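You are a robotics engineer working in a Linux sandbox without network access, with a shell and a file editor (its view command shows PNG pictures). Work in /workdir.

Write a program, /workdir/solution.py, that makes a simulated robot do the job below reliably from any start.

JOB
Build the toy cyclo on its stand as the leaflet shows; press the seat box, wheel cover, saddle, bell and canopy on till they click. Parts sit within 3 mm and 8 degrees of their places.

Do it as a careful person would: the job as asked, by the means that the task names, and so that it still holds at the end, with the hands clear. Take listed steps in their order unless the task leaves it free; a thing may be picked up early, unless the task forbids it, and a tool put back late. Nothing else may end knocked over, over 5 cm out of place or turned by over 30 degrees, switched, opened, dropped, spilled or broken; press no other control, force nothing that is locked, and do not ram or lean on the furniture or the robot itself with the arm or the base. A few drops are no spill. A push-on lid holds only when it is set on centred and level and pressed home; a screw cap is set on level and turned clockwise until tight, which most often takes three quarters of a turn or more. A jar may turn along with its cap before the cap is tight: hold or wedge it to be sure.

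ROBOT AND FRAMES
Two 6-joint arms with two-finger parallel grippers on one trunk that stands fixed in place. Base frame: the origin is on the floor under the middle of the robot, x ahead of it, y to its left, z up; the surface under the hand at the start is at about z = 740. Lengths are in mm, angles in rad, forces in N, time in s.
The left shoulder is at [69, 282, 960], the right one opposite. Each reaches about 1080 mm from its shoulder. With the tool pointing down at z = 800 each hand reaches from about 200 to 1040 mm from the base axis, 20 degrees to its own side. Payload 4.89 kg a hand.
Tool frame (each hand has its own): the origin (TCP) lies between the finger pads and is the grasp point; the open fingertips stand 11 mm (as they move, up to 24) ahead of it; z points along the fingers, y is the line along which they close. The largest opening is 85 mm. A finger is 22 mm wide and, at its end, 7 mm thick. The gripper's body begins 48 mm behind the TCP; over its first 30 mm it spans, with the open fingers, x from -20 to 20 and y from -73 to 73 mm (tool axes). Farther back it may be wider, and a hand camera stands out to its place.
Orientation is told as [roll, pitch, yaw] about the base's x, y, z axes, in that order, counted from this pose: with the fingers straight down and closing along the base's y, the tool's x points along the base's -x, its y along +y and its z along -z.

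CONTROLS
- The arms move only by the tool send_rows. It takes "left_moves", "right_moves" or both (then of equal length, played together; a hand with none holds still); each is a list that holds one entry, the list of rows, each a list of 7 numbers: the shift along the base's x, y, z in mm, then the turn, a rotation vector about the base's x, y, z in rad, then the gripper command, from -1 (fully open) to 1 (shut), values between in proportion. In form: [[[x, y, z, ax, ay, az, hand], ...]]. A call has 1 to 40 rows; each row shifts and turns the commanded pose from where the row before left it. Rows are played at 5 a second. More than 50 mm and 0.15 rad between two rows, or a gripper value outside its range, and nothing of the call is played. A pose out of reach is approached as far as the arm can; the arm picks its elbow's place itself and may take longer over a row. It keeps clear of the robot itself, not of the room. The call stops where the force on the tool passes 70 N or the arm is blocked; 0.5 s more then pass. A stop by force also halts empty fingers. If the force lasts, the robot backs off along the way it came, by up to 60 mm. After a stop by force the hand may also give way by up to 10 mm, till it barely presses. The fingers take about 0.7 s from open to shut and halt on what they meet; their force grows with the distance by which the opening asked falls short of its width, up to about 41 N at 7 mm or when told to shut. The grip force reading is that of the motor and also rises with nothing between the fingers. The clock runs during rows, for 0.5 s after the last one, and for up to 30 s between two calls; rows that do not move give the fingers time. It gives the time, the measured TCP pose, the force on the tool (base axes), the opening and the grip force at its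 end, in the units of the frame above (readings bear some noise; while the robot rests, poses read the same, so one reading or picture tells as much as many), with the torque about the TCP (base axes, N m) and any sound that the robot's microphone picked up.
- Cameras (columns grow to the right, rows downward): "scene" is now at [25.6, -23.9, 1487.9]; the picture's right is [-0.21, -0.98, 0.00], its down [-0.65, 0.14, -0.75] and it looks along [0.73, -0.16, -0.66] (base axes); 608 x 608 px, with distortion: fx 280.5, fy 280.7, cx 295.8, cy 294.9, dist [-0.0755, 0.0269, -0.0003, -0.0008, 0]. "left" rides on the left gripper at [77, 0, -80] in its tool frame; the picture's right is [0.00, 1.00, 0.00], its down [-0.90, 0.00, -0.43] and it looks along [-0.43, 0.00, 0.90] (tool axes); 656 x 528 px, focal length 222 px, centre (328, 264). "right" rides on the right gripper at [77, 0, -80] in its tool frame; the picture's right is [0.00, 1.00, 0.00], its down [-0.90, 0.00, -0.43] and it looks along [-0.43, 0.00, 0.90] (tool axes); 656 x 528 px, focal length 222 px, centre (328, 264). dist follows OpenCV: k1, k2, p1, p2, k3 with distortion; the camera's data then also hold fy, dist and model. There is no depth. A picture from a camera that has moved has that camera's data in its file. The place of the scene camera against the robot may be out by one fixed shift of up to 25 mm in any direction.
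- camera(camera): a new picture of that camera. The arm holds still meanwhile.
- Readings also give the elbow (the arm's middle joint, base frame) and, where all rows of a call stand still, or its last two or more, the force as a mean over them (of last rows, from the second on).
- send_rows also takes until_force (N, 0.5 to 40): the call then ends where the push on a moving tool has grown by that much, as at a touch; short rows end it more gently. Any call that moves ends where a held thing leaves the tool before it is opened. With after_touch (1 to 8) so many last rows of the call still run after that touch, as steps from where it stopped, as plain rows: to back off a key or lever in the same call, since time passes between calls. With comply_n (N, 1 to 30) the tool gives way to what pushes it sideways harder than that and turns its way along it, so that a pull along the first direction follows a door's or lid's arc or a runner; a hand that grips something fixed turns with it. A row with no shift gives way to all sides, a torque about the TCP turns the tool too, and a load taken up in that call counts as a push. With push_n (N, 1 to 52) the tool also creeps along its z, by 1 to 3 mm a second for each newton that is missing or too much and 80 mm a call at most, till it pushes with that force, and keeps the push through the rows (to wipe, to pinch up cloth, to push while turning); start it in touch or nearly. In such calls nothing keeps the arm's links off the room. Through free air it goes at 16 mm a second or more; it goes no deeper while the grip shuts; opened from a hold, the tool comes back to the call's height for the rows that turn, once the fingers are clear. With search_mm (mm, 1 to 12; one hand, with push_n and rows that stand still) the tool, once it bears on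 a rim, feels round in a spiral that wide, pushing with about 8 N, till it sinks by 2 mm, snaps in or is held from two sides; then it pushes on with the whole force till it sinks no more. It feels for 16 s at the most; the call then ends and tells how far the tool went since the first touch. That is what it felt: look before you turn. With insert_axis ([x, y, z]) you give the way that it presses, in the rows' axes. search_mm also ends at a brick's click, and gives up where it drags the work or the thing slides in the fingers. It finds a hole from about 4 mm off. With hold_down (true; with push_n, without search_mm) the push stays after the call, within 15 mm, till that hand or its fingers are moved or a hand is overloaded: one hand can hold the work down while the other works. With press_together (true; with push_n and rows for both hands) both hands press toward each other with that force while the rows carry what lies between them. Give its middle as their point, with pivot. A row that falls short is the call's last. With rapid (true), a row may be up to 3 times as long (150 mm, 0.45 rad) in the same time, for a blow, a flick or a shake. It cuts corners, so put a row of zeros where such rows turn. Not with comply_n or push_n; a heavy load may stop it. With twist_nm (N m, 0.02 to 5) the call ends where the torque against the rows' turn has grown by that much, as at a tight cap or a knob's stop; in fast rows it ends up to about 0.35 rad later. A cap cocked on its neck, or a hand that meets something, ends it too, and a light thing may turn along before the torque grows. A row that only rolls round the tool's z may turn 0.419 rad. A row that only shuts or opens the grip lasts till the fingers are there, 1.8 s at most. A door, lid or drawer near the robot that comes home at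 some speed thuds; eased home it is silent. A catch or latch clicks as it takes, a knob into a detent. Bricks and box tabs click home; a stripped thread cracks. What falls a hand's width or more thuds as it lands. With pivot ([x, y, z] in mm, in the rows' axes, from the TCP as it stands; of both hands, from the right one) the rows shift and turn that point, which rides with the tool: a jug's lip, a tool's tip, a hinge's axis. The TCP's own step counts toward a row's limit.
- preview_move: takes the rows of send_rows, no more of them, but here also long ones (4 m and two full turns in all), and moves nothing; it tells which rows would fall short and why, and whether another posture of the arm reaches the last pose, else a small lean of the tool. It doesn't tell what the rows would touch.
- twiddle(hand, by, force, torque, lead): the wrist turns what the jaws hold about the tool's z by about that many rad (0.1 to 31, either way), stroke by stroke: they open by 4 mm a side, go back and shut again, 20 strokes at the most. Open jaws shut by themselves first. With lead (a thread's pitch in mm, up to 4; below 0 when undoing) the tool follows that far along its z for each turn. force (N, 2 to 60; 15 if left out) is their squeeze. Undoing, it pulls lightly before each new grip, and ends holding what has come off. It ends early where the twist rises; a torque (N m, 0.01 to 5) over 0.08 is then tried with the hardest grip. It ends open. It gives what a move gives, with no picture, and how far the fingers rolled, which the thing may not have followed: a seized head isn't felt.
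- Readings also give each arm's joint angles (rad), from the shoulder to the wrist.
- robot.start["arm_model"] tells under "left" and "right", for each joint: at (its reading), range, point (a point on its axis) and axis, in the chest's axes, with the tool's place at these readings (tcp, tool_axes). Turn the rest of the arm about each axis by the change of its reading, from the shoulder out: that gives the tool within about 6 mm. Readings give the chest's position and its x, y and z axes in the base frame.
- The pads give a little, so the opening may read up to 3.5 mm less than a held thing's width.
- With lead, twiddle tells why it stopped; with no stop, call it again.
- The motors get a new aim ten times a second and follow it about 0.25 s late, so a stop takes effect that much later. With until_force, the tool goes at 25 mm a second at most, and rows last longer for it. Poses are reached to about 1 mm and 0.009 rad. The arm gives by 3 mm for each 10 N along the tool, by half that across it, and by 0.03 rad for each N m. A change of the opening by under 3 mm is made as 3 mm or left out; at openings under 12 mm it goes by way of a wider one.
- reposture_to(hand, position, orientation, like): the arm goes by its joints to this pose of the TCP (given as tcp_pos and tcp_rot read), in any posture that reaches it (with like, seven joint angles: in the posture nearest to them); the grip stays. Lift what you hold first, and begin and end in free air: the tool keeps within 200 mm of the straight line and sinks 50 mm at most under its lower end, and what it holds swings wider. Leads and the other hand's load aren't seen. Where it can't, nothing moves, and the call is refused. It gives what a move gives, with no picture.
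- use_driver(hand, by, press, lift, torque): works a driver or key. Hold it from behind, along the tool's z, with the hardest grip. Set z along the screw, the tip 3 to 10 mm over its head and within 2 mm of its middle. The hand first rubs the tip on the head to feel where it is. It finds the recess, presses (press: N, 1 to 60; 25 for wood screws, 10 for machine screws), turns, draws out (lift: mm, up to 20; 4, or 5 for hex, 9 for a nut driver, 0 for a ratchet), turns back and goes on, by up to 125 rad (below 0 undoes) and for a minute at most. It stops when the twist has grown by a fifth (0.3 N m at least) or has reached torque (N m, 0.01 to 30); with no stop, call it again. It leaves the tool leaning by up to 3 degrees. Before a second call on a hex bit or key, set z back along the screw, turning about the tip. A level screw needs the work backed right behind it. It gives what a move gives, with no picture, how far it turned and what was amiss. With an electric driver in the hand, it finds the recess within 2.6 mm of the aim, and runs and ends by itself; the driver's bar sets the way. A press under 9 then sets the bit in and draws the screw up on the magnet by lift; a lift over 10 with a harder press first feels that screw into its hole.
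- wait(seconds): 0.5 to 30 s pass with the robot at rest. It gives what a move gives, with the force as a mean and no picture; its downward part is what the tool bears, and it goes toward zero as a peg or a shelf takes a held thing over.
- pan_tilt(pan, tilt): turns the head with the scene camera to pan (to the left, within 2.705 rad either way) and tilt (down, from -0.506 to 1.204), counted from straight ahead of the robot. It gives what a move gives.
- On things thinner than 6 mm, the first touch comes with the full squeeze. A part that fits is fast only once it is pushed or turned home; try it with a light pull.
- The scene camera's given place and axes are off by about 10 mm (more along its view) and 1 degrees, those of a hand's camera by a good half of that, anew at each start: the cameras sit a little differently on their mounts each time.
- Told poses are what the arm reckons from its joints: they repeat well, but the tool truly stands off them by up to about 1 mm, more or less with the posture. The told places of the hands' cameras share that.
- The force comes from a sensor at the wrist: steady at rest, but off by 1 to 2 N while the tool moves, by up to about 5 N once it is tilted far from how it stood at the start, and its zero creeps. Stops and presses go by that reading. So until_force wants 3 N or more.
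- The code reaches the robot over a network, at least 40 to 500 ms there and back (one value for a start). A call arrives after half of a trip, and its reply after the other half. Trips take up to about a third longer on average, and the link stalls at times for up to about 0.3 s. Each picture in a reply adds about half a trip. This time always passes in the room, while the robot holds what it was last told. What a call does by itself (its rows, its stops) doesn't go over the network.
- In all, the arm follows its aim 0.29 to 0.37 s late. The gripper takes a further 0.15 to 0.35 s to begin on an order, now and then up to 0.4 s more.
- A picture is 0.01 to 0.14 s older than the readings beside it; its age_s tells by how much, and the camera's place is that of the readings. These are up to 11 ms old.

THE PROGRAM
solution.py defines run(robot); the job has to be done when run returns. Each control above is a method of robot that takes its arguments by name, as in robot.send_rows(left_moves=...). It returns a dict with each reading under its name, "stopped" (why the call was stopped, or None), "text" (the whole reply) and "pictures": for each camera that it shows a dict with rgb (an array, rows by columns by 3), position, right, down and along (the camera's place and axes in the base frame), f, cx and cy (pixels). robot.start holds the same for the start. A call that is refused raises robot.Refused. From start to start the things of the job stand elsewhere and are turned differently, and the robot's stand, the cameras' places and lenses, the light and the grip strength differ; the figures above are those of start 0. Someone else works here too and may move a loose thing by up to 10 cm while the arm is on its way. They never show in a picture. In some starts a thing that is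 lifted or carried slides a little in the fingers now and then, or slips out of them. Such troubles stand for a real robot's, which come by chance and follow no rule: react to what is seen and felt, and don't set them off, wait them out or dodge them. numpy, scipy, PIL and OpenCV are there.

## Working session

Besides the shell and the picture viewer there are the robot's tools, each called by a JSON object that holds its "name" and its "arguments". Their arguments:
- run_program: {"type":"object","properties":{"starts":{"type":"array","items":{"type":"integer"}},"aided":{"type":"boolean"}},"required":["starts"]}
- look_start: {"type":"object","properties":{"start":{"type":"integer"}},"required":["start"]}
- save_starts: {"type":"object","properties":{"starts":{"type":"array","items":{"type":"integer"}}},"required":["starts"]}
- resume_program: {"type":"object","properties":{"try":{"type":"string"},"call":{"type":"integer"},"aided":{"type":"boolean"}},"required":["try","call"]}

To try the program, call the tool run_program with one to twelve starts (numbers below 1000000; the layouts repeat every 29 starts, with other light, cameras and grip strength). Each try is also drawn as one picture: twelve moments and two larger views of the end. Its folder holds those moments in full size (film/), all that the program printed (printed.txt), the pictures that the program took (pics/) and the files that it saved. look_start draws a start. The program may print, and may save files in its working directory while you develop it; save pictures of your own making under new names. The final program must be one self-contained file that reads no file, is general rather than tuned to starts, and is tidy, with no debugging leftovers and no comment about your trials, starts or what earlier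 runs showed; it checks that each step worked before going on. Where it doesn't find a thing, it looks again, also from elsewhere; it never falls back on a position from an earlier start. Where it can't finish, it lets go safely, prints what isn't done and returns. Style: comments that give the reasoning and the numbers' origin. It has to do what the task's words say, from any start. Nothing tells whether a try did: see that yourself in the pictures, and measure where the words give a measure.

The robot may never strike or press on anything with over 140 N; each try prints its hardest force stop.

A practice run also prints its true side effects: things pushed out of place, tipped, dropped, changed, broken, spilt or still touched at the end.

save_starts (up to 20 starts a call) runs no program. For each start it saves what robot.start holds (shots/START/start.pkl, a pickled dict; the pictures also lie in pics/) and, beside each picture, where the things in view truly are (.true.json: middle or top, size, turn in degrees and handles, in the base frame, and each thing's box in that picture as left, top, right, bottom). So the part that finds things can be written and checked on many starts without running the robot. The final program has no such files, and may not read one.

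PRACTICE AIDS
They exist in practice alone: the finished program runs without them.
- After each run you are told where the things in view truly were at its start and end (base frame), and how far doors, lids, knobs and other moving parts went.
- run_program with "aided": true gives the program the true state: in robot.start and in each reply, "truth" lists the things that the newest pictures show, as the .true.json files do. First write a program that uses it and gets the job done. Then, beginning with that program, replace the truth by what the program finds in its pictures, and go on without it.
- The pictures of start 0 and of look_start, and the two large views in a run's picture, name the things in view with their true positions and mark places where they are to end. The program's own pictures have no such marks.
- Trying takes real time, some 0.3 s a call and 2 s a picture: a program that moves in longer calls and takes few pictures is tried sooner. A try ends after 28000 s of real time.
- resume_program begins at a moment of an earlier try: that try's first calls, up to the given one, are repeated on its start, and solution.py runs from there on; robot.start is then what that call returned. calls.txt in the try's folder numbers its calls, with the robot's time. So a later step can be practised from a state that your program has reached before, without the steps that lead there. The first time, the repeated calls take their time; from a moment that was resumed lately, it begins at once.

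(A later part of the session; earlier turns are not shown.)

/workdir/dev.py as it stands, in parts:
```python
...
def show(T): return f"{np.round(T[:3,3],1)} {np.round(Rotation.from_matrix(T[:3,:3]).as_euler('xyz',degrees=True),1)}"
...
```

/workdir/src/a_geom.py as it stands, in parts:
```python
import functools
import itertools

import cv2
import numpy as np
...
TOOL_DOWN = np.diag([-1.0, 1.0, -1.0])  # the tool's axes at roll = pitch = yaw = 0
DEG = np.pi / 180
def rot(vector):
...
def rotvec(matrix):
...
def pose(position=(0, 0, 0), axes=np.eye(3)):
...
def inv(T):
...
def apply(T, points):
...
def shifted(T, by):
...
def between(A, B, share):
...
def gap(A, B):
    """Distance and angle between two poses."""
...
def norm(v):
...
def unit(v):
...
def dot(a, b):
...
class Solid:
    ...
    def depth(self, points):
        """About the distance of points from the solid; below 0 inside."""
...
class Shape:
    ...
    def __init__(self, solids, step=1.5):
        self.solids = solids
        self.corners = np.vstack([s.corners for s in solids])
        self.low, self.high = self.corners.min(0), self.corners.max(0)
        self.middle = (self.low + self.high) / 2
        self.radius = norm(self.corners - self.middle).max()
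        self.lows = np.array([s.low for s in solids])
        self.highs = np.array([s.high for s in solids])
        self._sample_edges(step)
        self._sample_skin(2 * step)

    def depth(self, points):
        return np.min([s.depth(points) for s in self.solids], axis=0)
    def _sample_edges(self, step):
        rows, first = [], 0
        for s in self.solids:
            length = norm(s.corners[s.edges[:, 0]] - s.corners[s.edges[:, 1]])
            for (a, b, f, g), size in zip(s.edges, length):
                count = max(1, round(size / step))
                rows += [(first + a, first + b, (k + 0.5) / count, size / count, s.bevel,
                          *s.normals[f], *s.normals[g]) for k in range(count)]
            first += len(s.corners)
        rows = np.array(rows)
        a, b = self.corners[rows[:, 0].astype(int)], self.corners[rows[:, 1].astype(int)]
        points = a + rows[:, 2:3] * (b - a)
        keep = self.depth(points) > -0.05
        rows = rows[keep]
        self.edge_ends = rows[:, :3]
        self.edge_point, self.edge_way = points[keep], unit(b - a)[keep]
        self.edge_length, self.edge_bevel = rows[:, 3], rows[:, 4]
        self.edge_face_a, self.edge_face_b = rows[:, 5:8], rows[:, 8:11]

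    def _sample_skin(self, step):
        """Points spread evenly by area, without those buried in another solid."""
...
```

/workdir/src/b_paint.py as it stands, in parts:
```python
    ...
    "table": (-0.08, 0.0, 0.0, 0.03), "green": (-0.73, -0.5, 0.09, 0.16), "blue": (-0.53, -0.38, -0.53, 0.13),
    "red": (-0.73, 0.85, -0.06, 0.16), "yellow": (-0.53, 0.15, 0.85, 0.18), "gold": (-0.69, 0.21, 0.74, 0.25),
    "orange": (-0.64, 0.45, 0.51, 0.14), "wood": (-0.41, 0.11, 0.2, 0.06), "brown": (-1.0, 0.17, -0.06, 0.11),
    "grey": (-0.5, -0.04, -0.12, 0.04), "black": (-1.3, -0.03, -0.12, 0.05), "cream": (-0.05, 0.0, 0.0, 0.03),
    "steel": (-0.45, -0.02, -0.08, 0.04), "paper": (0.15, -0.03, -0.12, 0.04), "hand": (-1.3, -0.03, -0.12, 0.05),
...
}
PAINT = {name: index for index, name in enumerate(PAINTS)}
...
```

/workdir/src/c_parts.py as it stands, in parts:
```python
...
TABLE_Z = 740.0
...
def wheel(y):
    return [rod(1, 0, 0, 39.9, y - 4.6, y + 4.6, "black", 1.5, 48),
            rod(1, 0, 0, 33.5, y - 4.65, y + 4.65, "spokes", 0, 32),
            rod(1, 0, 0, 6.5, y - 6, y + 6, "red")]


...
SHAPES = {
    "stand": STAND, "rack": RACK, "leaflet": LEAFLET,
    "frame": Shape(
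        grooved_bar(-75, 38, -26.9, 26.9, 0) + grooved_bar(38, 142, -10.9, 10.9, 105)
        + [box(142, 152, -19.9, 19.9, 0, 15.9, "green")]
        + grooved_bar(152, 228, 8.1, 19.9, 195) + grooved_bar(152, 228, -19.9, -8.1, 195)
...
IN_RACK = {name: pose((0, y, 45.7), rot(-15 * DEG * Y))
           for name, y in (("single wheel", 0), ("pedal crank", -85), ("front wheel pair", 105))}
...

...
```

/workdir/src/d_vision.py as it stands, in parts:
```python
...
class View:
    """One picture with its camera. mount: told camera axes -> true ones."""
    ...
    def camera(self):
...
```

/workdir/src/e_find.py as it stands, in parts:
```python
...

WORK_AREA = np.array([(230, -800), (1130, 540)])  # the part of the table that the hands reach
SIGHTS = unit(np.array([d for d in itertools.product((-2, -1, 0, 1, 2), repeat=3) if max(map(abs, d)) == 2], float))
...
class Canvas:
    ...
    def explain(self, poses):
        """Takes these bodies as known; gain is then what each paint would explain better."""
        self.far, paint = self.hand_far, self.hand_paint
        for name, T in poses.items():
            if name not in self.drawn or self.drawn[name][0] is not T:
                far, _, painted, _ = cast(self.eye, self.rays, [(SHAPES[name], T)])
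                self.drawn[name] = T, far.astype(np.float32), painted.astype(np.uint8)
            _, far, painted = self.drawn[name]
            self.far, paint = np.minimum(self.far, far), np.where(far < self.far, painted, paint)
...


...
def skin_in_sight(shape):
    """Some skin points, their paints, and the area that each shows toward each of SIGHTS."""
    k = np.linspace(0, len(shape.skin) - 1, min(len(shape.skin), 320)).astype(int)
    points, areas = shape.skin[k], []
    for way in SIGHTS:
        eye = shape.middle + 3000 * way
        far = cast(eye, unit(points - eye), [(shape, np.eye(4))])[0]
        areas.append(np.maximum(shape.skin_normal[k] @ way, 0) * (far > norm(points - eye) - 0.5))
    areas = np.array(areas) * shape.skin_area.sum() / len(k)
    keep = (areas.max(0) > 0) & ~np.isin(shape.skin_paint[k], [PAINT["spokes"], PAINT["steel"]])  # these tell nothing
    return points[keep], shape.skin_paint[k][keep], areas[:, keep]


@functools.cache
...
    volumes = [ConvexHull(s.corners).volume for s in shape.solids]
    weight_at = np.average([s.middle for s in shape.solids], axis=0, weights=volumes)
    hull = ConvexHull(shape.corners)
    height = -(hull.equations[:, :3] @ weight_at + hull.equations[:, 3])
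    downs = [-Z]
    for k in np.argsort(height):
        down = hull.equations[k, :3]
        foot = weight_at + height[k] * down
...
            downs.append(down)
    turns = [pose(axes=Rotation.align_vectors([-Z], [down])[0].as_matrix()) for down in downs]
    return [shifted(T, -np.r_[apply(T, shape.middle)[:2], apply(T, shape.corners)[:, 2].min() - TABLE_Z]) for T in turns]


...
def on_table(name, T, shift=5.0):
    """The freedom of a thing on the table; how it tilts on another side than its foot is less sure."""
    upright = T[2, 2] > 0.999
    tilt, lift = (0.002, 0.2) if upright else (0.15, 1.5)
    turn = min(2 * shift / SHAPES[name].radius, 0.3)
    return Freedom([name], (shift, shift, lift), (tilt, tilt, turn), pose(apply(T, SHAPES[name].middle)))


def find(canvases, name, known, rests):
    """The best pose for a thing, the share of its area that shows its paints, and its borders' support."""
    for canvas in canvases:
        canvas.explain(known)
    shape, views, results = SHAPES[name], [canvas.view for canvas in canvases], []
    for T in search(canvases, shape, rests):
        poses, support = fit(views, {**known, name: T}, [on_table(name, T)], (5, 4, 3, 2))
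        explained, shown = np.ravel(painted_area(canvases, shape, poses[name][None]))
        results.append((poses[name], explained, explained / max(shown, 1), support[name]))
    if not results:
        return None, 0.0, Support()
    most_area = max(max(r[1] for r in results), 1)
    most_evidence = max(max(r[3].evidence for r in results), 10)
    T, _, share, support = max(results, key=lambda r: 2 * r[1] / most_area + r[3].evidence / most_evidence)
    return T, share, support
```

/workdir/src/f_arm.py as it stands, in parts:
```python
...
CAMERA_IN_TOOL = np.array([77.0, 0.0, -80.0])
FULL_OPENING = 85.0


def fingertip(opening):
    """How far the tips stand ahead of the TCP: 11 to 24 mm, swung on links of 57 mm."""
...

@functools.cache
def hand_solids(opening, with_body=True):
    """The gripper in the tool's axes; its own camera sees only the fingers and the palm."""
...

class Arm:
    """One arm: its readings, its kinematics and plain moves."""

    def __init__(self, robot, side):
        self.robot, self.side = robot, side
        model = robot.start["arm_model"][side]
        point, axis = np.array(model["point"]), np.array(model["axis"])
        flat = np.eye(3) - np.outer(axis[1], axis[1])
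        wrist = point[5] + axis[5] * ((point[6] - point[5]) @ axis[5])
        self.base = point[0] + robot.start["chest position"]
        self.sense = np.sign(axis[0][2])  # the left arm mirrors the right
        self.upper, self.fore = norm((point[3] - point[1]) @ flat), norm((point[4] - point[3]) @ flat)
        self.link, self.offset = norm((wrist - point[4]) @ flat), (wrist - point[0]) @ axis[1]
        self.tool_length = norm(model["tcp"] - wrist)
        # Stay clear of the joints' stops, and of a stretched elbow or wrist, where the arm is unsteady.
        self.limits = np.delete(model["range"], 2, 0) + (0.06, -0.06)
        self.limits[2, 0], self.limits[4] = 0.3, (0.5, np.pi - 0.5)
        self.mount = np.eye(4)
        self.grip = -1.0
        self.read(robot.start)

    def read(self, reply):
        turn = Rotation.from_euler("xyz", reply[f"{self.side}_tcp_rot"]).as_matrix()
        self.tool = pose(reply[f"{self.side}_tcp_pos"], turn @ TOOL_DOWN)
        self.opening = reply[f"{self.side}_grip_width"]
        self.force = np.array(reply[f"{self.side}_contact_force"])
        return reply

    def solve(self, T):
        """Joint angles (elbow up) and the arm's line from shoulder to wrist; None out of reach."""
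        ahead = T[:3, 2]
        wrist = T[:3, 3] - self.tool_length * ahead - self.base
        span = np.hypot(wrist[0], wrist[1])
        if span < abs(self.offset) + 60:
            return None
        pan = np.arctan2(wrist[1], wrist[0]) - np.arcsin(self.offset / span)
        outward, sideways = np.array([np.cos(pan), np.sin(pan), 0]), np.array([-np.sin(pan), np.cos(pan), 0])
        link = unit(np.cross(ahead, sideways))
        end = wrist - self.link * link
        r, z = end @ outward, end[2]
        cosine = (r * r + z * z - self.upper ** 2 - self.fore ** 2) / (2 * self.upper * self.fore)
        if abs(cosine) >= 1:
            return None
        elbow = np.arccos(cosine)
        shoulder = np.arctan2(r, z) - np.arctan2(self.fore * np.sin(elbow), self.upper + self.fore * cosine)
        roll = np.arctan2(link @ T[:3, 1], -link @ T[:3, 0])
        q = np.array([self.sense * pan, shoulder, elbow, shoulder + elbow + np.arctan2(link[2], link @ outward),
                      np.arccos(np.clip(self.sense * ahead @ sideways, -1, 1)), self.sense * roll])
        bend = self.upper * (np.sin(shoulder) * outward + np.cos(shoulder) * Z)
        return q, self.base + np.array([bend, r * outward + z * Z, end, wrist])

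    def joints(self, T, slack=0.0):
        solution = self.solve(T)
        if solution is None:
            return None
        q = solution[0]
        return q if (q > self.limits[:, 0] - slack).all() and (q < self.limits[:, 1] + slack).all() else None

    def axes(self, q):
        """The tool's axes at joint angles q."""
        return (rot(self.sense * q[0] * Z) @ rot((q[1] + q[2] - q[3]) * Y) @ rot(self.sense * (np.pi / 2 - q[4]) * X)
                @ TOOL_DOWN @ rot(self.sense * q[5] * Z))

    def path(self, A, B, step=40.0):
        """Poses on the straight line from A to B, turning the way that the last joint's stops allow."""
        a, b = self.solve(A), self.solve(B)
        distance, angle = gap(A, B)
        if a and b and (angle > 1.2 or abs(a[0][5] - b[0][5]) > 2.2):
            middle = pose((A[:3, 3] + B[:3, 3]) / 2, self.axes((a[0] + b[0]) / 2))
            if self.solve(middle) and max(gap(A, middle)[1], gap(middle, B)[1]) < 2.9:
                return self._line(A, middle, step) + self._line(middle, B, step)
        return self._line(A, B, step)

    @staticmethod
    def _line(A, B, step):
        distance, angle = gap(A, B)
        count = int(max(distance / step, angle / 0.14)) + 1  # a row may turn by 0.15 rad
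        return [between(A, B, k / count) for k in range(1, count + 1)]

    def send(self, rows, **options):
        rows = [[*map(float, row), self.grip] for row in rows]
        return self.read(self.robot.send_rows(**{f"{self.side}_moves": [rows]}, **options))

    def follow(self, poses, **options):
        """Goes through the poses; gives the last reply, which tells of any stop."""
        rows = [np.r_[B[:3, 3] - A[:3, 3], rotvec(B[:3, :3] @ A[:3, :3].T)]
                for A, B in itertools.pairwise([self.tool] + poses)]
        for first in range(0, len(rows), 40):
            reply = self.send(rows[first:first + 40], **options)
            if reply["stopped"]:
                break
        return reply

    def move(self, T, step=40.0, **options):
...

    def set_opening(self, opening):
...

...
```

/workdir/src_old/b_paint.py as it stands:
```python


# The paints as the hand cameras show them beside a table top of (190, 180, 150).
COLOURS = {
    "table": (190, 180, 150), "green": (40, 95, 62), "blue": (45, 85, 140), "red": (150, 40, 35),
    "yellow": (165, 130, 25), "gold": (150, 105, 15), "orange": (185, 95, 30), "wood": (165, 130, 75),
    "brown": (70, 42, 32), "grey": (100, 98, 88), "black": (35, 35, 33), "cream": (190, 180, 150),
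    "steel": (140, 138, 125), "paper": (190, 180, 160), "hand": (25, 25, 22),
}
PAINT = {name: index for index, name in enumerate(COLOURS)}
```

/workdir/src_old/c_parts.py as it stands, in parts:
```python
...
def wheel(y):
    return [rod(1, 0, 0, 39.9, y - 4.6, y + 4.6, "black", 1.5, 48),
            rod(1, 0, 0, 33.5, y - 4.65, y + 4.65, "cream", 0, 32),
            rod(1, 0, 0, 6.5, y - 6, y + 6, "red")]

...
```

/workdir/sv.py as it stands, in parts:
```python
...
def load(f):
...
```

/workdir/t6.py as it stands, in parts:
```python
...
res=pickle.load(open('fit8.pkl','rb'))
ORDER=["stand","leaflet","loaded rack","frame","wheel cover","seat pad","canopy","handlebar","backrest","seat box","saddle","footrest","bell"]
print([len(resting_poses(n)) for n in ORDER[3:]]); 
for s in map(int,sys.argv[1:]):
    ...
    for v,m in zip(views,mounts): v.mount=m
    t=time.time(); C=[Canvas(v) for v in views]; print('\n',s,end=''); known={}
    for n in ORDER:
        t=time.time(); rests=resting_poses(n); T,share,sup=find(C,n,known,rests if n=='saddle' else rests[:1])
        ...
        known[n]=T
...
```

```bash
cd /workdir; python3 - <<'E'
s=open('src/b_paint.py').read()
s=s.replace('''"hand": (-1.3, -0.03, -0.12, 0.05),\n''','''"hand": (-1.3, -0.03, -0.12, 0.05),\n    "spokes": (-0.3, 0.0, 0.0, 0.03),\n''')
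open('src/b_paint.py','w').write(s)
s=open('src/c_parts.py').read()
s=s.replace('y + 4.65, "cream", 0, 32)','y + 4.65, "spokes", 0, 32)')
s+='''
# The turns that leave a part as it looks: so many about z; the wheels also about their axles.
SAME_AFTER = {name: [pose(axes=rot(2 * np.pi * k / count * Z)) for k in range(count)] for name, count in
              (dict.fromkeys(SHAPES, 1) | dict.fromkeys(["wheel cover", "handlebar", *IN_RACK], 2)
               | {"seat pad": 4, "bell": 24}).items()}
'''
open('src/c_parts.py','w').write(s)
s=open('src/e_find.py').read()
s=s.replace('''        self.gain = self.match - self.match[paint, np.arange(len(paint))]
''','''        # A pixel that matches neither paint counts a little against the new one.
        self.gain = self.match - np.maximum(self.match[paint, np.arange(len(paint))], 0.3 * (1 - self.match))
''')
s=s.replace('[PAINT["cream"], PAINT["steel"]]','[PAINT["spokes"], PAINT["steel"]]')
s=s.replace('''def resting_poses(shape):
    """The ways in which a shape can lie on the table, at the origin; the upright one first."""
''','''def resting_poses(name):
    """The ways in which a thing can lie on the table, at the origin; the upright one first."""
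    shape = SHAPES[name]
''')
s=s.replace('''        if (hull.equations[:, :3] @ foot + hull.equations[:, 3]).max() < 0.01 and max(np.dot(downs, down)) < 0.9:
''','''        stable = (hull.equations[:, :3] @ foot + hull.equations[:, 3]).max() < 0.01
        if stable and all(max(apply(same, downs) @ down) < 0.9 for same in SAME_AFTER[name]):
''')
s=s.replace('(0.002, 0.2) if upright else (0.04, 0.7)','(0.002, 0.2) if upright else (0.15, 1.5)')
s=s.replace('[on_table(name, T)], (5, 3, 2))','[on_table(name, T)], (5, 4, 3, 2))')
open('src/e_find.py','w').write(s)
s=open('t6.py').read()
s=s.replace('resting_poses(SHAPES[n])','resting_poses(n)').replace("for r in resting_poses(SHAPES['saddle']): print(show(r))\n","")
s=s.replace('"canopy","seat pad"','"seat pad","canopy"')
s=s.replace('''        print(f"  {n:12} {time.time()-t:.1f}s area {share:.2f} edges {sup.share:.2f} of {sup.borders:.0f} ev {sup.evidence:.0f}",show(inv(P[n])@T) if n in P else show(T))''','''        e=min((gap(P[n]@S,T) for S in SAME_AFTER[n]),key=lambda g:g[1]) if n in P else None
        print(f" {n[:8]} {share:.2f}/{sup.share:.2f}", (f"ERR {e[0]:.1f} {e[1]/DEG:.0f}" if e[0]>1 or e[1]>2*DEG and n!='bell' else '') if e else show(T) if n!='stand' else '',end='|')''')
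s=s.replace("print(s,'canvas',round(time.time()-t,1))","print('\\n',s,end='')")
open('t6.py','w').write(s)
E
(python3 t6.py 29 32 34 36 37 > o1.txt &  python3 t6.py 40 42 45 51 52 > o2.txt; wait); cat o1.txt o2.txt
```

```text
[6, 3, 3, 6, 4, 6, 7, 6, 7, 4]

 29 stand 0.87/0.70 | leaflet 0.58/0.60 ERR 2.6 1| loaded r 0.54/0.66 | frame 0.87/0.72 | wheel co 0.88/0.74 | seat pad 0.82/0.89 |canopy none
 handleba 0.51/0.78 | backrest 0.79/0.71 | seat box 0.96/0.73 | saddle 0.85/0.57 [ 689.6 -564.5  753.1] [ 89.9  -9.5 111.1]| footrest 0.72/0.75 | bell 0.67/0.82 |
 32 stand 0.89/0.80 | leaflet 0.57/0.68 ERR 3.7 1| loaded r 0.59/0.73 | frame 0.89/0.81 | wheel co 0.91/0.76 | seat pad 0.85/0.95 | canopy 0.24/0.91 | handleba 0.46/0.76 | backrest 0.83/0.74 | seat box 0.94/0.74 | saddle 0.82/0.64 [ 582.9 -241.   752.5] [ 89.6 -10.2 -18.6]| footrest 0.51/0.79 | bell 0.66/0.88 |
 34 stand 0.88/0.75 | leaflet 0.49/0.66 ERR 4.0 0| loaded r 0.60/0.73 | frame 0.90/0.71 | wheel co 0.92/0.80 | seat pad 0.84/0.92 | canopy 0.21/0.85 | handleba 0.45/0.78 | backrest 0.84/0.69 | seat box 0.88/0.49 | saddle 0.80/0.60 [ 793.5 -382.7  753. ] [89.8 -9.8 -3.2]| footrest 0.70/0.76 | bell 0.69/0.84 |
 36 stand 0.90/0.78 | leaflet 0.52/0.62 ERR 1.9 1| loaded r 0.52/0.70 | frame 0.82/0.69 | wheel co 0.94/0.72 | seat pad 0.76/0.82 | canopy 0.07/0.74 | handleba 0.39/0.68 | backrest 0.82/0.72 | seat box 0.90/0.77 | saddle 0.83/0.58 [ 600.2 -169.5  753.2] [ 89.7 -10.3 144.4]| footrest 0.55/0.62 | bell 0.42/0.83 |
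 37 stand 0.91/0.86 | leaflet 0.58/0.67 ERR 1.9 1| loaded r 0.57/0.77 | frame 0.88/0.84 | wheel co 0.94/0.74 | seat pad 0.83/0.94 | canopy 0.19/0.90 | handleba 0.51/0.80 | backrest 0.79/0.77 | seat box 0.92/0.67 | saddle 0.76/0.83 [ 992.3 -323.7  753. ] [ 90.   -9.  -82.8]| footrest 0.63/0.69 | bell 0.68/0.89 |[6, 3, 3, 6, 4, 6, 7, 6, 7, 4]

 40 stand 0.90/0.84 | leaflet 0.59/0.64 ERR 2.5 1| loaded r 0.57/0.77 | frame 0.88/0.76 | wheel co 0.92/0.84 | seat pad 0.87/0.88 | canopy 0.18/0.84 | handleba 0.60/0.82 | backrest 0.71/0.75 | seat box 0.94/0.77 | saddle 0.84/0.68 [ 839.6 -669.4  752.1] [89.2 -8.4 85. ]| footrest 0.53/0.82 | bell 0.79/0.89 |
 42 stand 0.90/0.84 | leaflet 0.50/0.61 ERR 2.5 1| loaded r 0.58/0.71 | frame 0.88/0.78 | wheel co 0.89/0.75 | seat pad 0.81/0.91 | canopy 0.03/0.00 ERR 544.5 8| handleba 0.37/0.76 | backrest 0.83/0.72 | seat box 0.90/0.78 | saddle 0.76/0.64 [ 702.6 -442.9  752.5] [ 89.6  -9.6 -23.5]| footrest 0.72/0.76 | bell 0.65/0.86 |
 45 stand 0.85/0.78 | leaflet 0.52/0.65 ERR 2.7 1| loaded r 0.56/0.71 | frame 0.91/0.63 | wheel co 0.89/0.74 | seat pad 0.90/0.85 |canopy none
 handleba 0.50/0.77 | backrest 0.88/0.77 | seat box 0.95/0.62 | saddle 0.86/0.56 [ 606.8 -503.9  752.9] [89.9 -9.2 46.1]| footrest 0.69/0.82 | bell 0.68/0.76 |
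 51 stand 0.87/0.85 | leaflet 0.38/0.66 [1101.  -115.7  738.8] [ -0.1   0.  178.4]| loaded r 0.48/0.76 | frame 0.86/0.80 | wheel co 0.92/0.76 | seat pad 0.82/0.95 | canopy 0.05/0.75 | handleba 0.50/0.77 | backrest 0.80/0.70 | seat box 0.93/0.86 | saddle 0.76/0.68 [ 911.1 -521.1  752.7] [ 90.1  -9.3 147.3]| footrest 0.48/0.69 | bell 0.48/0.85 |
 52 stand 0.87/0.73 | leaflet 0.56/0.67 ERR 4.1 1| loaded r 0.57/0.73 | frame 0.87/0.73 | wheel co 0.89/0.68 | seat pad 0.89/0.84 | canopy 0.19/0.86 | handleba 0.52/0.79 | backrest 0.85/0.77 | seat box 0.97/0.65 | saddle 0.89/0.63 [ 459.2 -262.2  753. ] [ 89.6 -10.5 -77.6]| footrest 0.57/0.83 | bell 0.66/0.89 |
```

```bash
cd /workdir; sed -i 's/"red": (-0.73, 0.85, -0.06, 0.16)/"red": (-0.65, 0.7, -0.05, 0.24)/' src/b_paint.py
sed -i 's/\[PAINT\["spokes"\], PAINT\["steel"\]\]/[PAINT[p] for p in ("cream", "spokes", "steel")]/; s/(1130, 540)/(1200, 540)/' src/e_find.py
(python3 t6.py 29 32 34 36 37 > o1.txt &  python3 t6.py 40 42 45 51 52 > o2.txt; wait); cat o1.txt o2.txt | grep -o "seat pad[^|]*| *canopy[^|]*\|[a-z ]*[0-9./]* ERR[^|]*" | grep -v leaflet
python3 - <<'E'
import pickle,numpy as np
d=pickle.load(open('shots/3/start.pkl','rb'))
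for s in('left','right'): print(s,d['arm_model'][s]['range'],d['arm_model'][s]['point'])
print(d['text'][-700:])
E
```

```text
seat pad 0.93/0.92 | canopy 0.66/0.76 
seat pad 0.95/0.95 | canopy 0.82/0.92 
seat pad 0.93/0.94 | canopy 0.87/0.88 
seat pad 0.89/0.85 | canopy 0.69/0.82 
seat pad 0.93/0.95 | canopy 0.84/0.92 
seat pad 0.94/0.89 | canopy 0.82/0.87 
seat pad 0.92/0.92 | canopy 0.67/0.84 
seat pad 0.94/0.89 | canopy 0.69/0.84 
seat pad 0.93/0.97 | canopy 0.69/0.80 
seat pad 0.96/0.86 | canopy 0.82/0.88 
left [[-2.96706, 2.96706], [-1.65806, 1.95477], [0.0, 0.0], [0.03491, 2.86234], [-1.15192, 4.76475], [-2.96706, 2.96706], [-3.05433, 3.05433]] [[60.0, 420.0, 0.0], [55.6, 282.1, 0.0], [55.6, 282.1, 0.0], [195.9, 408.6, 402.6], [578.3, 396.3, 317.2], [574.2, 269.4, 317.2], [674.2, 266.2, 217.3]]
right [[-2.96706, 2.96706], [-1.65806, 1.95477], [0.0, 0.0], [0.03491, 2.86234], [-1.15192, 4.76475], [-2.96706, 2.96706], [-3.05433, 3.05433]] [[60.0, -420.0, 0.0], [55.4, -282.1, 0.0], [55.4, -282.1, 0.0], [102.3, -411.6, 422.9], [489.0, -398.6, 360.2], [484.7, -271.6, 360.2], [584.7, -268.3, 260.2]]
ft_tcp_pos: [674.1, 266.3, 1035.0]
left_tcp_rot: [0.0, 0.0, 0.0]
left_contact_force: [0.0, 0.0, 0.0]
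left_ft_torque: [0.0, 0.0, 0.0]
left_grip_width: 85.0
left_finger_force: 0.0
left_joint angles: [0.031, 0.326, 0.0, 1.464, 1.791, 1.571, 0.033]
left_elbow: [196.1, 408.9, 1363.1]
right_tcp_pos: [584.7, -268.4, 1078.2]
right_tcp_rot: [0.0, 0.0, 0.0]
right_contact_force: [0.0, 0.0, 0.0]
right_ft_torque: [0.0, 0.0, 0.0]
right_grip_width: 85.0
right_finger_force: 0.1
right_joint angles: [0.033, 0.099, 0.0, 1.632, 1.731, 1.571, 0.033]
right_elbow: [101.9, -412.1, 1383.0]
chest position: [0.1, 0.1, 960.1]
chest axes: [[1.0, 0.0, 0.0], [0.0, 1.0, 0.0], [0.0, 0.0, 1.0]]
head pan, tilt: [0.026, 0.836]
```

```bash
cd /workdir; python3 - <<'E'
s=open('src/f_arm.py').read()
a=s.index('class Arm:')
head=s[:a]
head=head.replace('''@functools.cache
def hand_in_view''','''def line(A, B, step=40.0):
    """Poses on the straight way from A to B, one for each row; a row may turn by 0.15 rad."""
    distance, angle = gap(A, B)
    count = int(max(distance / step, angle / 0.13)) + 1
    return [between(A, B, k / count) for k in range(1, count + 1)]


@functools.cache
def hand_in_view''')
new='''class Arm:
    """One arm: its readings, its kinematics and plain moves."""

    def __init__(self, robot, side):
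        self.robot, self.side = robot, side
        model = robot.start["arm_model"][side]
        point, axis = np.array(model["point"]), np.array(model["axis"])
        flat = np.eye(3) - np.outer(axis[1], axis[1])
        wrist = point[5] + axis[5] * ((point[6] - point[5]) @ axis[5])
        self.base = point[0] + robot.start["chest position"]
        self.sense = np.sign(axis[0][2])  # the left arm mirrors the right
        self.upper, self.fore = norm((point[3] - point[1]) @ flat), norm((point[4] - point[3]) @ flat)
        self.link, self.offset = norm((wrist - point[4]) @ flat), (wrist - point[0]) @ axis[1]
        self.tool_length = norm(model["tcp"] - wrist)
        # Stay clear of the joints' stops, and of a stretched elbow or wrist, where the arm is unsteady.
        self.limits = np.delete(model["range"], 2, 0) + (0.08, -0.08)
        self.limits[2, 0], self.limits[4] = 0.35, (0.5, np.pi - 0.5)
        self.mount = np.eye(4)
        self.grip = -1.0
        self.read(robot.start)

    def read(self, reply):
        turn = Rotation.from_euler("xyz", reply[f"{self.side}_tcp_rot"]).as_matrix()
        self.tool = pose(reply[f"{self.side}_tcp_pos"], turn @ TOOL_DOWN)
        self.opening = reply[f"{self.side}_grip_width"]
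        self.force = np.array(reply[f"{self.side}_contact_force"])
        return reply

    def joints(self, T, slack=0.0):
        """The joint angles (elbow up) for a pose of the tool; None if out of reach."""
        ahead = T[:3, 2]
        wrist = T[:3, 3] - self.tool_length * ahead - self.base
        span = np.hypot(wrist[0], wrist[1])
        if span < abs(self.offset) + 60:
            return None
        pan = np.arctan2(wrist[1], wrist[0]) - np.arcsin(self.offset / span)
        outward, sideways = rot(pan * Z).T[:2]
        link = unit(np.cross(ahead, sideways))
        r, z = (wrist - self.link * link) @ np.c_[outward, Z]
        cosine = (r * r + z * z - self.upper ** 2 - self.fore ** 2) / (2 * self.upper * self.fore)
        if abs(cosine) >= 1:
            return None
        elbow = np.arccos(cosine)
        shoulder = np.arctan2(r, z) - np.arctan2(self.fore * np.sin(elbow), self.upper + self.fore * cosine)
        roll = np.arctan2(link @ T[:3, 1], -link @ T[:3, 0])
        q = np.array([self.sense * pan, shoulder, elbow, shoulder + elbow + np.arctan2(link[2], link @ outward),
                      np.arccos(np.clip(self.sense * ahead @ sideways, -1, 1)), self.sense * roll])
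        return q if (q > self.limits[:, 0] - slack).all() and (q < self.limits[:, 1] + slack).all() else None

    def posture(self, q):
        """The tool's pose at joint angles q, and the corners of the arm's line from shoulder to wrist."""
        pan = rot(self.sense * q[0] * Z)
        bent = pan @ rot((q[1] + q[2] - q[3]) * Y)
        aside = self.offset * pan[:, 1]
        links = [aside, self.upper * pan @ rot(q[1] * Y) @ Z, -aside, self.fore * pan @ rot((q[1] + q[2]) * Y) @ Z,
                 aside, self.link * bent[:, 0]]
        corners = self.base + np.cumsum(links, axis=0)
        axes = bent @ rot(self.sense * (np.pi / 2 - q[4]) * X) @ TOOL_DOWN @ rot(self.sense * q[5] * Z)
        return pose(corners[-1] + self.tool_length * axes[:, 2], axes), corners

    def spine(self, T):
        """Points along the arm as far as the hand's root; the links lie within LINK_RADIUS of them."""
        q = self.joints(T, slack=0.4)
        if q is None:
            return None
        corners = np.vstack([self.posture(q)[1], apply(T, -170 * Z)])
        return np.vstack([np.linspace(a, b, int(norm(b - a) / 45) + 2) for a, b in itertools.pairwise(corners)])

    def swing(self, A, B):
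        """Poses from A to B with all joints turning evenly, which keeps them within their ranges."""
        a, b = self.joints(A, slack=0.4), self.joints(B, slack=0.4)
        coarse = [self.posture(q)[0] for q in np.linspace(a, b, 9)]
        count = int(8 * max(max(np.divide(gap(*pair), (42, 0.13))) for pair in itertools.pairwise(coarse))) + 1
        return [self.posture(q)[0] for q in np.linspace(a, b, count + 1)[1:]]

    def send(self, rows, **options):
        rows = [[*map(float, row), self.grip] for row in rows]
        return self.read(self.robot.send_rows(**{f"{self.side}_moves": [rows]}, **options))

    def follow(self, poses, **options):
        """Goes through the poses; gives the last reply, which tells of any stop."""
        rows = [np.r_[B[:3, 3] - A[:3, 3], rotvec(B[:3, :3] @ A[:3, :3].T)]
                for A, B in itertools.pairwise([self.tool] + poses)]
        for first in range(0, len(rows), 40):
            reply = self.send(rows[first:first + 40], **options)
            if reply["stopped"]:
                break
        return reply

    def move(self, T, step=40.0, **options):
        return self.follow(line(self.tool, T, step), **options)

    def set_opening(self, opening):
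        self.grip = float(np.clip(1 - 2 * opening / FULL_OPENING, -1, 1))
        return self.send(np.zeros((2, 6)))

    def look(self):
        view = View(self.robot.camera(camera=self.side)["pictures"][self.side], self.side)
        view.mount, view.hand = self.mount, [(hand_in_view(round(self.opening)), self.tool)]
        return view
'''
head=head.replace("FULL_OPENING = 85.0\n","FULL_OPENING = 85.0\nLINK_RADIUS = 62.0\n")
open('src/f_arm.py','w').write(head+new)
s=open('src/c_parts.py').read()
s+='''
# The leaflet's steps in order, with each part's place on the cyclo (origin: the frame's
# underside below the front axle). Within a step the leaflet leaves the order free.
PLACES = {
    "frame": (0, 0, 0),
    "single wheel": (195, 0, 10.5), "pedal crank": (105, 0, 10.5), "front wheel pair": (0, 0, 10.5),
    "seat box": (2, 0, 16), "wheel cover": (195, 0, 16),
    "footrest": (-57, 0, 16), "saddle": (105, 0, 16),
    "seat pad": (-6, 0, 44), "handlebar": (62, 0, 16),
    "bell": (62, 0, 96), "backrest": (29, 0, 44),
    "canopy": (-5, 0, 124),
}
CYCLO_ON_STAND = np.array([40, 0, 44])
CLICKING = ("seat box", "wheel cover", "saddle", "bell", "canopy")
'''
open('src/c_parts.py','w').write(s)
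s=open('src/a_geom.py').read()
s=s.replace("import functools\nimport itertools\n","import functools\nimport itertools\nfrom typing import NamedTuple\n")
s=s.replace("        self._sample_skin(2 * step)\n","        self._sample_skin(2 * step)\n        self.points = np.vstack([self.skin, self.edge_point[::2]])\n")
s=s.replace("        self.edge_ends = rows[:, :3]\n","")
open('src/a_geom.py','w').write(s)
E
cat > src/g_plan.py <<'E'


# ----------------------------------------------------------------------------
# Planning grasps and ways
# ----------------------------------------------------------------------------

# Per part, the pairs of faces that the pads can take: a point between them, the closing axis,
# the width, how far the fingertips may reach past that point (best first), and a cost.
PINCHES = {
    "frame": [((55, 0, 8), Y, 21.8, (4, 0), 0), ((20, 0, 8), Y, 53.8, (4, 0), 1)],
    "single wheel": [((0, 0, 0), Y, 9.3, (-14,), 0)],
    "pedal crank": [((0, 0, 0), Y, 36, (-5.5, -7.5), 0)],
    "front wheel pair": [((0, y, 0), Y, 9.3, (-14,), 0) for y in (50, -50)],
    "seat box": [((0, 0, 14), Y, 53.6, (4, -2), 0), ((0, 0, 14), X, 67.6, (4, -2), 0.2)],
    "wheel cover": [((0, 0, 22), Y, 46.8, (8, 0), 0)],
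    "footrest": [((0, 0, 8), Y, 53.6, (4, 0), 0), ((0, 0, 8), X, 31.8, (4,), 2)],
    "saddle": [((-2.2, 0, 62), X, 43.2, (10, 6), 0), ((0, 0, 7), X, 37.8, (4, 1), 0.5), ((0, 0, 7), Y, 19.8, (4, 1), 0.5)],
    "seat pad": [((0, 0, 8.5), Y, 49.6, (4.5, 0), 0), ((0, 0, 8.5), X, 49.6, (4.5, 0), 0)],
    "handlebar": [((0, 0, 74), X, 19.8, (12, 4), 0), ((0, 0, 45), X, 19.8, (8,), 1), ((0, 0, 45), Y, 19.8, (8,), 1)],
    "bell": [((0, 0, 7), Y, 17.9, (4.5, 2), 0)],
    "backrest": [((0, 0, 65), Y, 53.8, (12, 4), 0), ((0, 0, 73), X, 13.8, (6,), 0.5), ((0, 0, 40), Y, 53.8, (4,), 1)],
    "canopy": [((30, 0, 9.5), Y, 53.8, (6, 2), 0), ((0, 0, 9.5), Y, 53.8, (6, 2), 2)],
}
STEEPEST_TILT = 62 * DEG  # beyond this the wrist meets the table
STEEPEST_LEAN = 25 * DEG  # of the closing axis out of the level
PLAY = (10, 7, 5, 3.5, 2.5)  # by how much each open finger may stand off the part, best first


class Grasp(NamedTuple):
    tool: np.ndarray  # in the part's axes
    width: float
    cost: float


class Stop(NamedTuple):
    """An arm with a grasp at one pose of the part."""
    part: np.ndarray
    opening: float
    cost: float


class Hop(NamedTuple):
    """One carry of a part: to its place (final), or to the table for another grasp."""
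    arm: Arm
    grasp: Grasp
    start: Stop
    end: Stop
    final: bool

    @property
    def cost(self):
        return self.grasp.cost + self.start.cost + self.end.cost


def clearance(solids, T, points, enough=30.0):
    """How far the points stay from the solids at pose T."""
    local, least = apply(inv(T), points), enough
    for s in solids:
        near = local[((local > s.low - least) & (local < s.high + least)).all(1)]
        if len(near):
            least = min(least, s.depth(near).min())
    return least


@functools.cache
def grasps(name):
    """All grasps on a part at which the hand touches it with its pads alone."""
    found = []
    for point, axis, width, bites, cost in PINCHES[name]:
        hand = hand_solids(round(width + 2 * PLAY[-1]))
        for angle, (rank, bite) in itertools.product(np.arange(48) * 7.5 * DEG, enumerate(bites)):
            ahead = rot(angle * axis) @ -Z
            for y in (axis, -axis):
                tool = pose(point + (bite - fingertip(width)) * ahead, np.c_[np.cross(y, ahead), y, ahead])
                shut = shifted(tool, (fingertip(width) - fingertip(width + 2 * PLAY[-1])) * ahead)
                if clearance(hand, shut, SHAPES[name].points) > 1.5:
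                    found.append(Grasp(tool, width, cost + 0.4 * rank))
    return found


def way_out(tool):
    """The most upward direction in which open fingers slide off what lies between them."""
    return unit(Z - tool[2, 1] * tool[:3, 1])


def tilt_cost(tool):
    """A tool that points straight down is best; None if it tilts too far."""
    tilt = np.arccos(np.clip(-tool[2, 2], -1, 1))
    if tilt < STEEPEST_TILT and abs(tool[2, 1]) < np.sin(STEEPEST_LEAN):
        return (tilt / (35 * DEG)) ** 2 + tilt / (60 * DEG)
    return None


class Room:
    """What the arms have to keep clear of: the table, the things on it, and the wall behind."""

    def __init__(self, poses):
        self.points = np.vstack([apply(T, SHAPES[name].points) for name, T in poses.items()])
        self.tree = cKDTree(self.points)
        self.wall = apply(poses["leaflet"], SHAPES["leaflet"].corners)[:, 0].max() + 30  # it stands before the wall

    def clearance(self, solids, T):
        """From the things and the wall, and from the table."""
        corners = apply(T, np.vstack([s.corners for s in solids]))
        near = self.points[((self.points > corners.min(0) - 30) & (self.points < corners.max(0) + 30)).all(1)]
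        return min(clearance(solids, T, near), self.wall - corners[:, 0].max()), corners[:, 2].min() - TABLE_Z

    def has_room_for(self, arm, T):
        spine = arm.spine(T)
        return (spine is not None and self.tree.query(spine, distance_upper_bound=100)[0].min() > LINK_RADIUS + 8
                and spine[:, 2].min() > TABLE_Z + LINK_RADIUS + 8 and spine[:, 0].max() < self.wall - LINK_RADIUS)

    def stop(self, arm, name, grasp, part):
        """The opening and the cost with which an arm can take or leave a part there; None if it can't."""
        tool = part @ grasp.tool
        cost, out = tilt_cost(tool), way_out(tool)
        if cost is None or any(arm.joints(shifted(tool, up * out)) is None for up in (0, 70)):
            return None
        things, table = self.clearance(hand_solids(round(grasp.width)), tool)
        if things < 1.2 or table < 1.8 or not self.has_room_for(arm, tool):
            return None
        own, options = apply(part, SHAPES[name].points), []
        for play in PLAY:
            opening = min(grasp.width + 2 * play, FULL_OPENING)
            hand, free = hand_solids(round(opening)), min(things + 2, play + 1)
            for up in (0, 12, 25, 45, 70, 110):
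                T = shifted(tool, up * out)
                free = min(free, self.clearance(hand, T)[0], clearance(hand, T, own, play) + 1)
                if free < 1.2:
                    break
            else:
                options.append((free, opening))
                if free >= min(things + 2, play):
                    break
        if not options:
            return None
        free, opening = max(options)
        return Stop(part, opening, cost + 5 / free)

    def best_hop(self, arms, name, start, ends, final, worst=np.inf):
        """The cheapest carry from start to one of the ends, trying the least tilted grasps first."""
        options = []
        for grasp in grasps(name):
            first = tilt_cost(start @ grasp.tool)
            for end in ends if first is not None else ():
                second = tilt_cost(end @ grasp.tool)
                if second is not None:
                    options.append((grasp.cost + first + second, grasp, end))
        best, starts = None, {}
        for (least, grasp, end), arm in itertools.product(sorted(options, key=lambda o: o[0]), arms):
            if least + 1 >= worst:  # each stop costs at least about 0.5 for its clearance
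                break
            if (id(grasp), arm) not in starts:
                starts[id(grasp), arm] = self.stop(arm, name, grasp, start)
            first = starts[id(grasp), arm]
            second = first and self.stop(arm, name, grasp, end)
            if second and (hop := Hop(arm, grasp, first, second, final)).cost < worst:
                best, worst = hop, hop.cost
        return best

    def way(self, arm, goal, other, load=None):
        """Poses up, across and down to a goal, as low as is safe; None if there is no way.

        load is a held shape with its pose in the tool's axes.
        """
        hand, start = hand_solids(round(arm.opening)), arm.tool
        beside = cKDTree(np.vstack([other.spine(other.tool), apply(other.tool, [CAMERA_IN_TOOL, -60 * Z, 0 * Z])]))

        def clear(T, margin):
            free = self.clearance(hand, T) + (self.clearance(load[0].solids, T @ load[1]) if load else ())
            if min(free) < margin or not self.has_room_for(arm, T):
                return False
            outer = np.vstack([arm.spine(T), apply(T, [CAMERA_IN_TOOL, -60 * Z, 0 * Z])])
            return beside.query(outer)[0].min() > 2 * LINK_RADIUS + 10

        def raised(T, height):
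            """Above T, drawn in toward the shoulder if the arm is too short for that."""
            inward = unit((arm.base - T[:3, 3]) * (1, 1, 0))
            above = [shifted(T, (height - T[2, 3]) * Z + pull * inward) for pull in range(0, 161, 20)]
            return next((U for U in above if arm.joints(U, slack=0.03) is not None), None)

        for height in np.arange(max(start[2, 3], goal[2, 3]), TABLE_Z + 420, 20):
            a, b = raised(start, height), raised(goal, height)
            if a is None or b is None:
                continue
            across, up, down = arm.swing(a, b), line(start, a, 30), line(b, goal, 30)
            if all(clear(T, 22) for T in [a] + across) and all(clear(T, 0.5) for T in up + down):
                return up + across + down
        return None
E
cat > t7.py <<'E'
from dev import *
class R: pass
allp={}
for s in range(29):
    te={}
    for f in glob.glob(f'shots/{s}/pics/*.true.json'):
        for t in json.load(open(f))['things']: te[t['name']]=t
    allp[s]=te
r=R(); r.start=pickle.load(open('shots/3/start.pkl','rb')); arms=[Arm(r,'left'),Arm(r,'right')]
for a in arms:
    q=a.joints(a.tool); print(gap(a.posture(q)[0],a.tool), a.posture(q)[1][2], r.start[a.side+'_elbow'])
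t=time.time(); print({n:len(grasps(n)) for n in PLACES},time.time()-t)
E
python3 t7.py
```

```text
(np.float64(0.0), np.float64(6.937098058298165e-18)) [ 196.12  415.72 1362.72] [196.1, 408.9, 1363.1]
(np.float64(2.5421149729252077e-13), np.float64(0.0)) [ 102.49 -418.5  1383.01] [101.9, -412.1, 1383.0]
{'frame': 184, 'single wheel': 96, 'pedal crank': 22, 'front wheel pair': 192, 'seat box': 384, 'wheel cover': 108, 'footrest': 216, 'saddle': 464, 'seat pad': 384, 'handlebar': 296, 'bell': 192, 'backrest': 214, 'canopy': 260} 4.518103361129761
```

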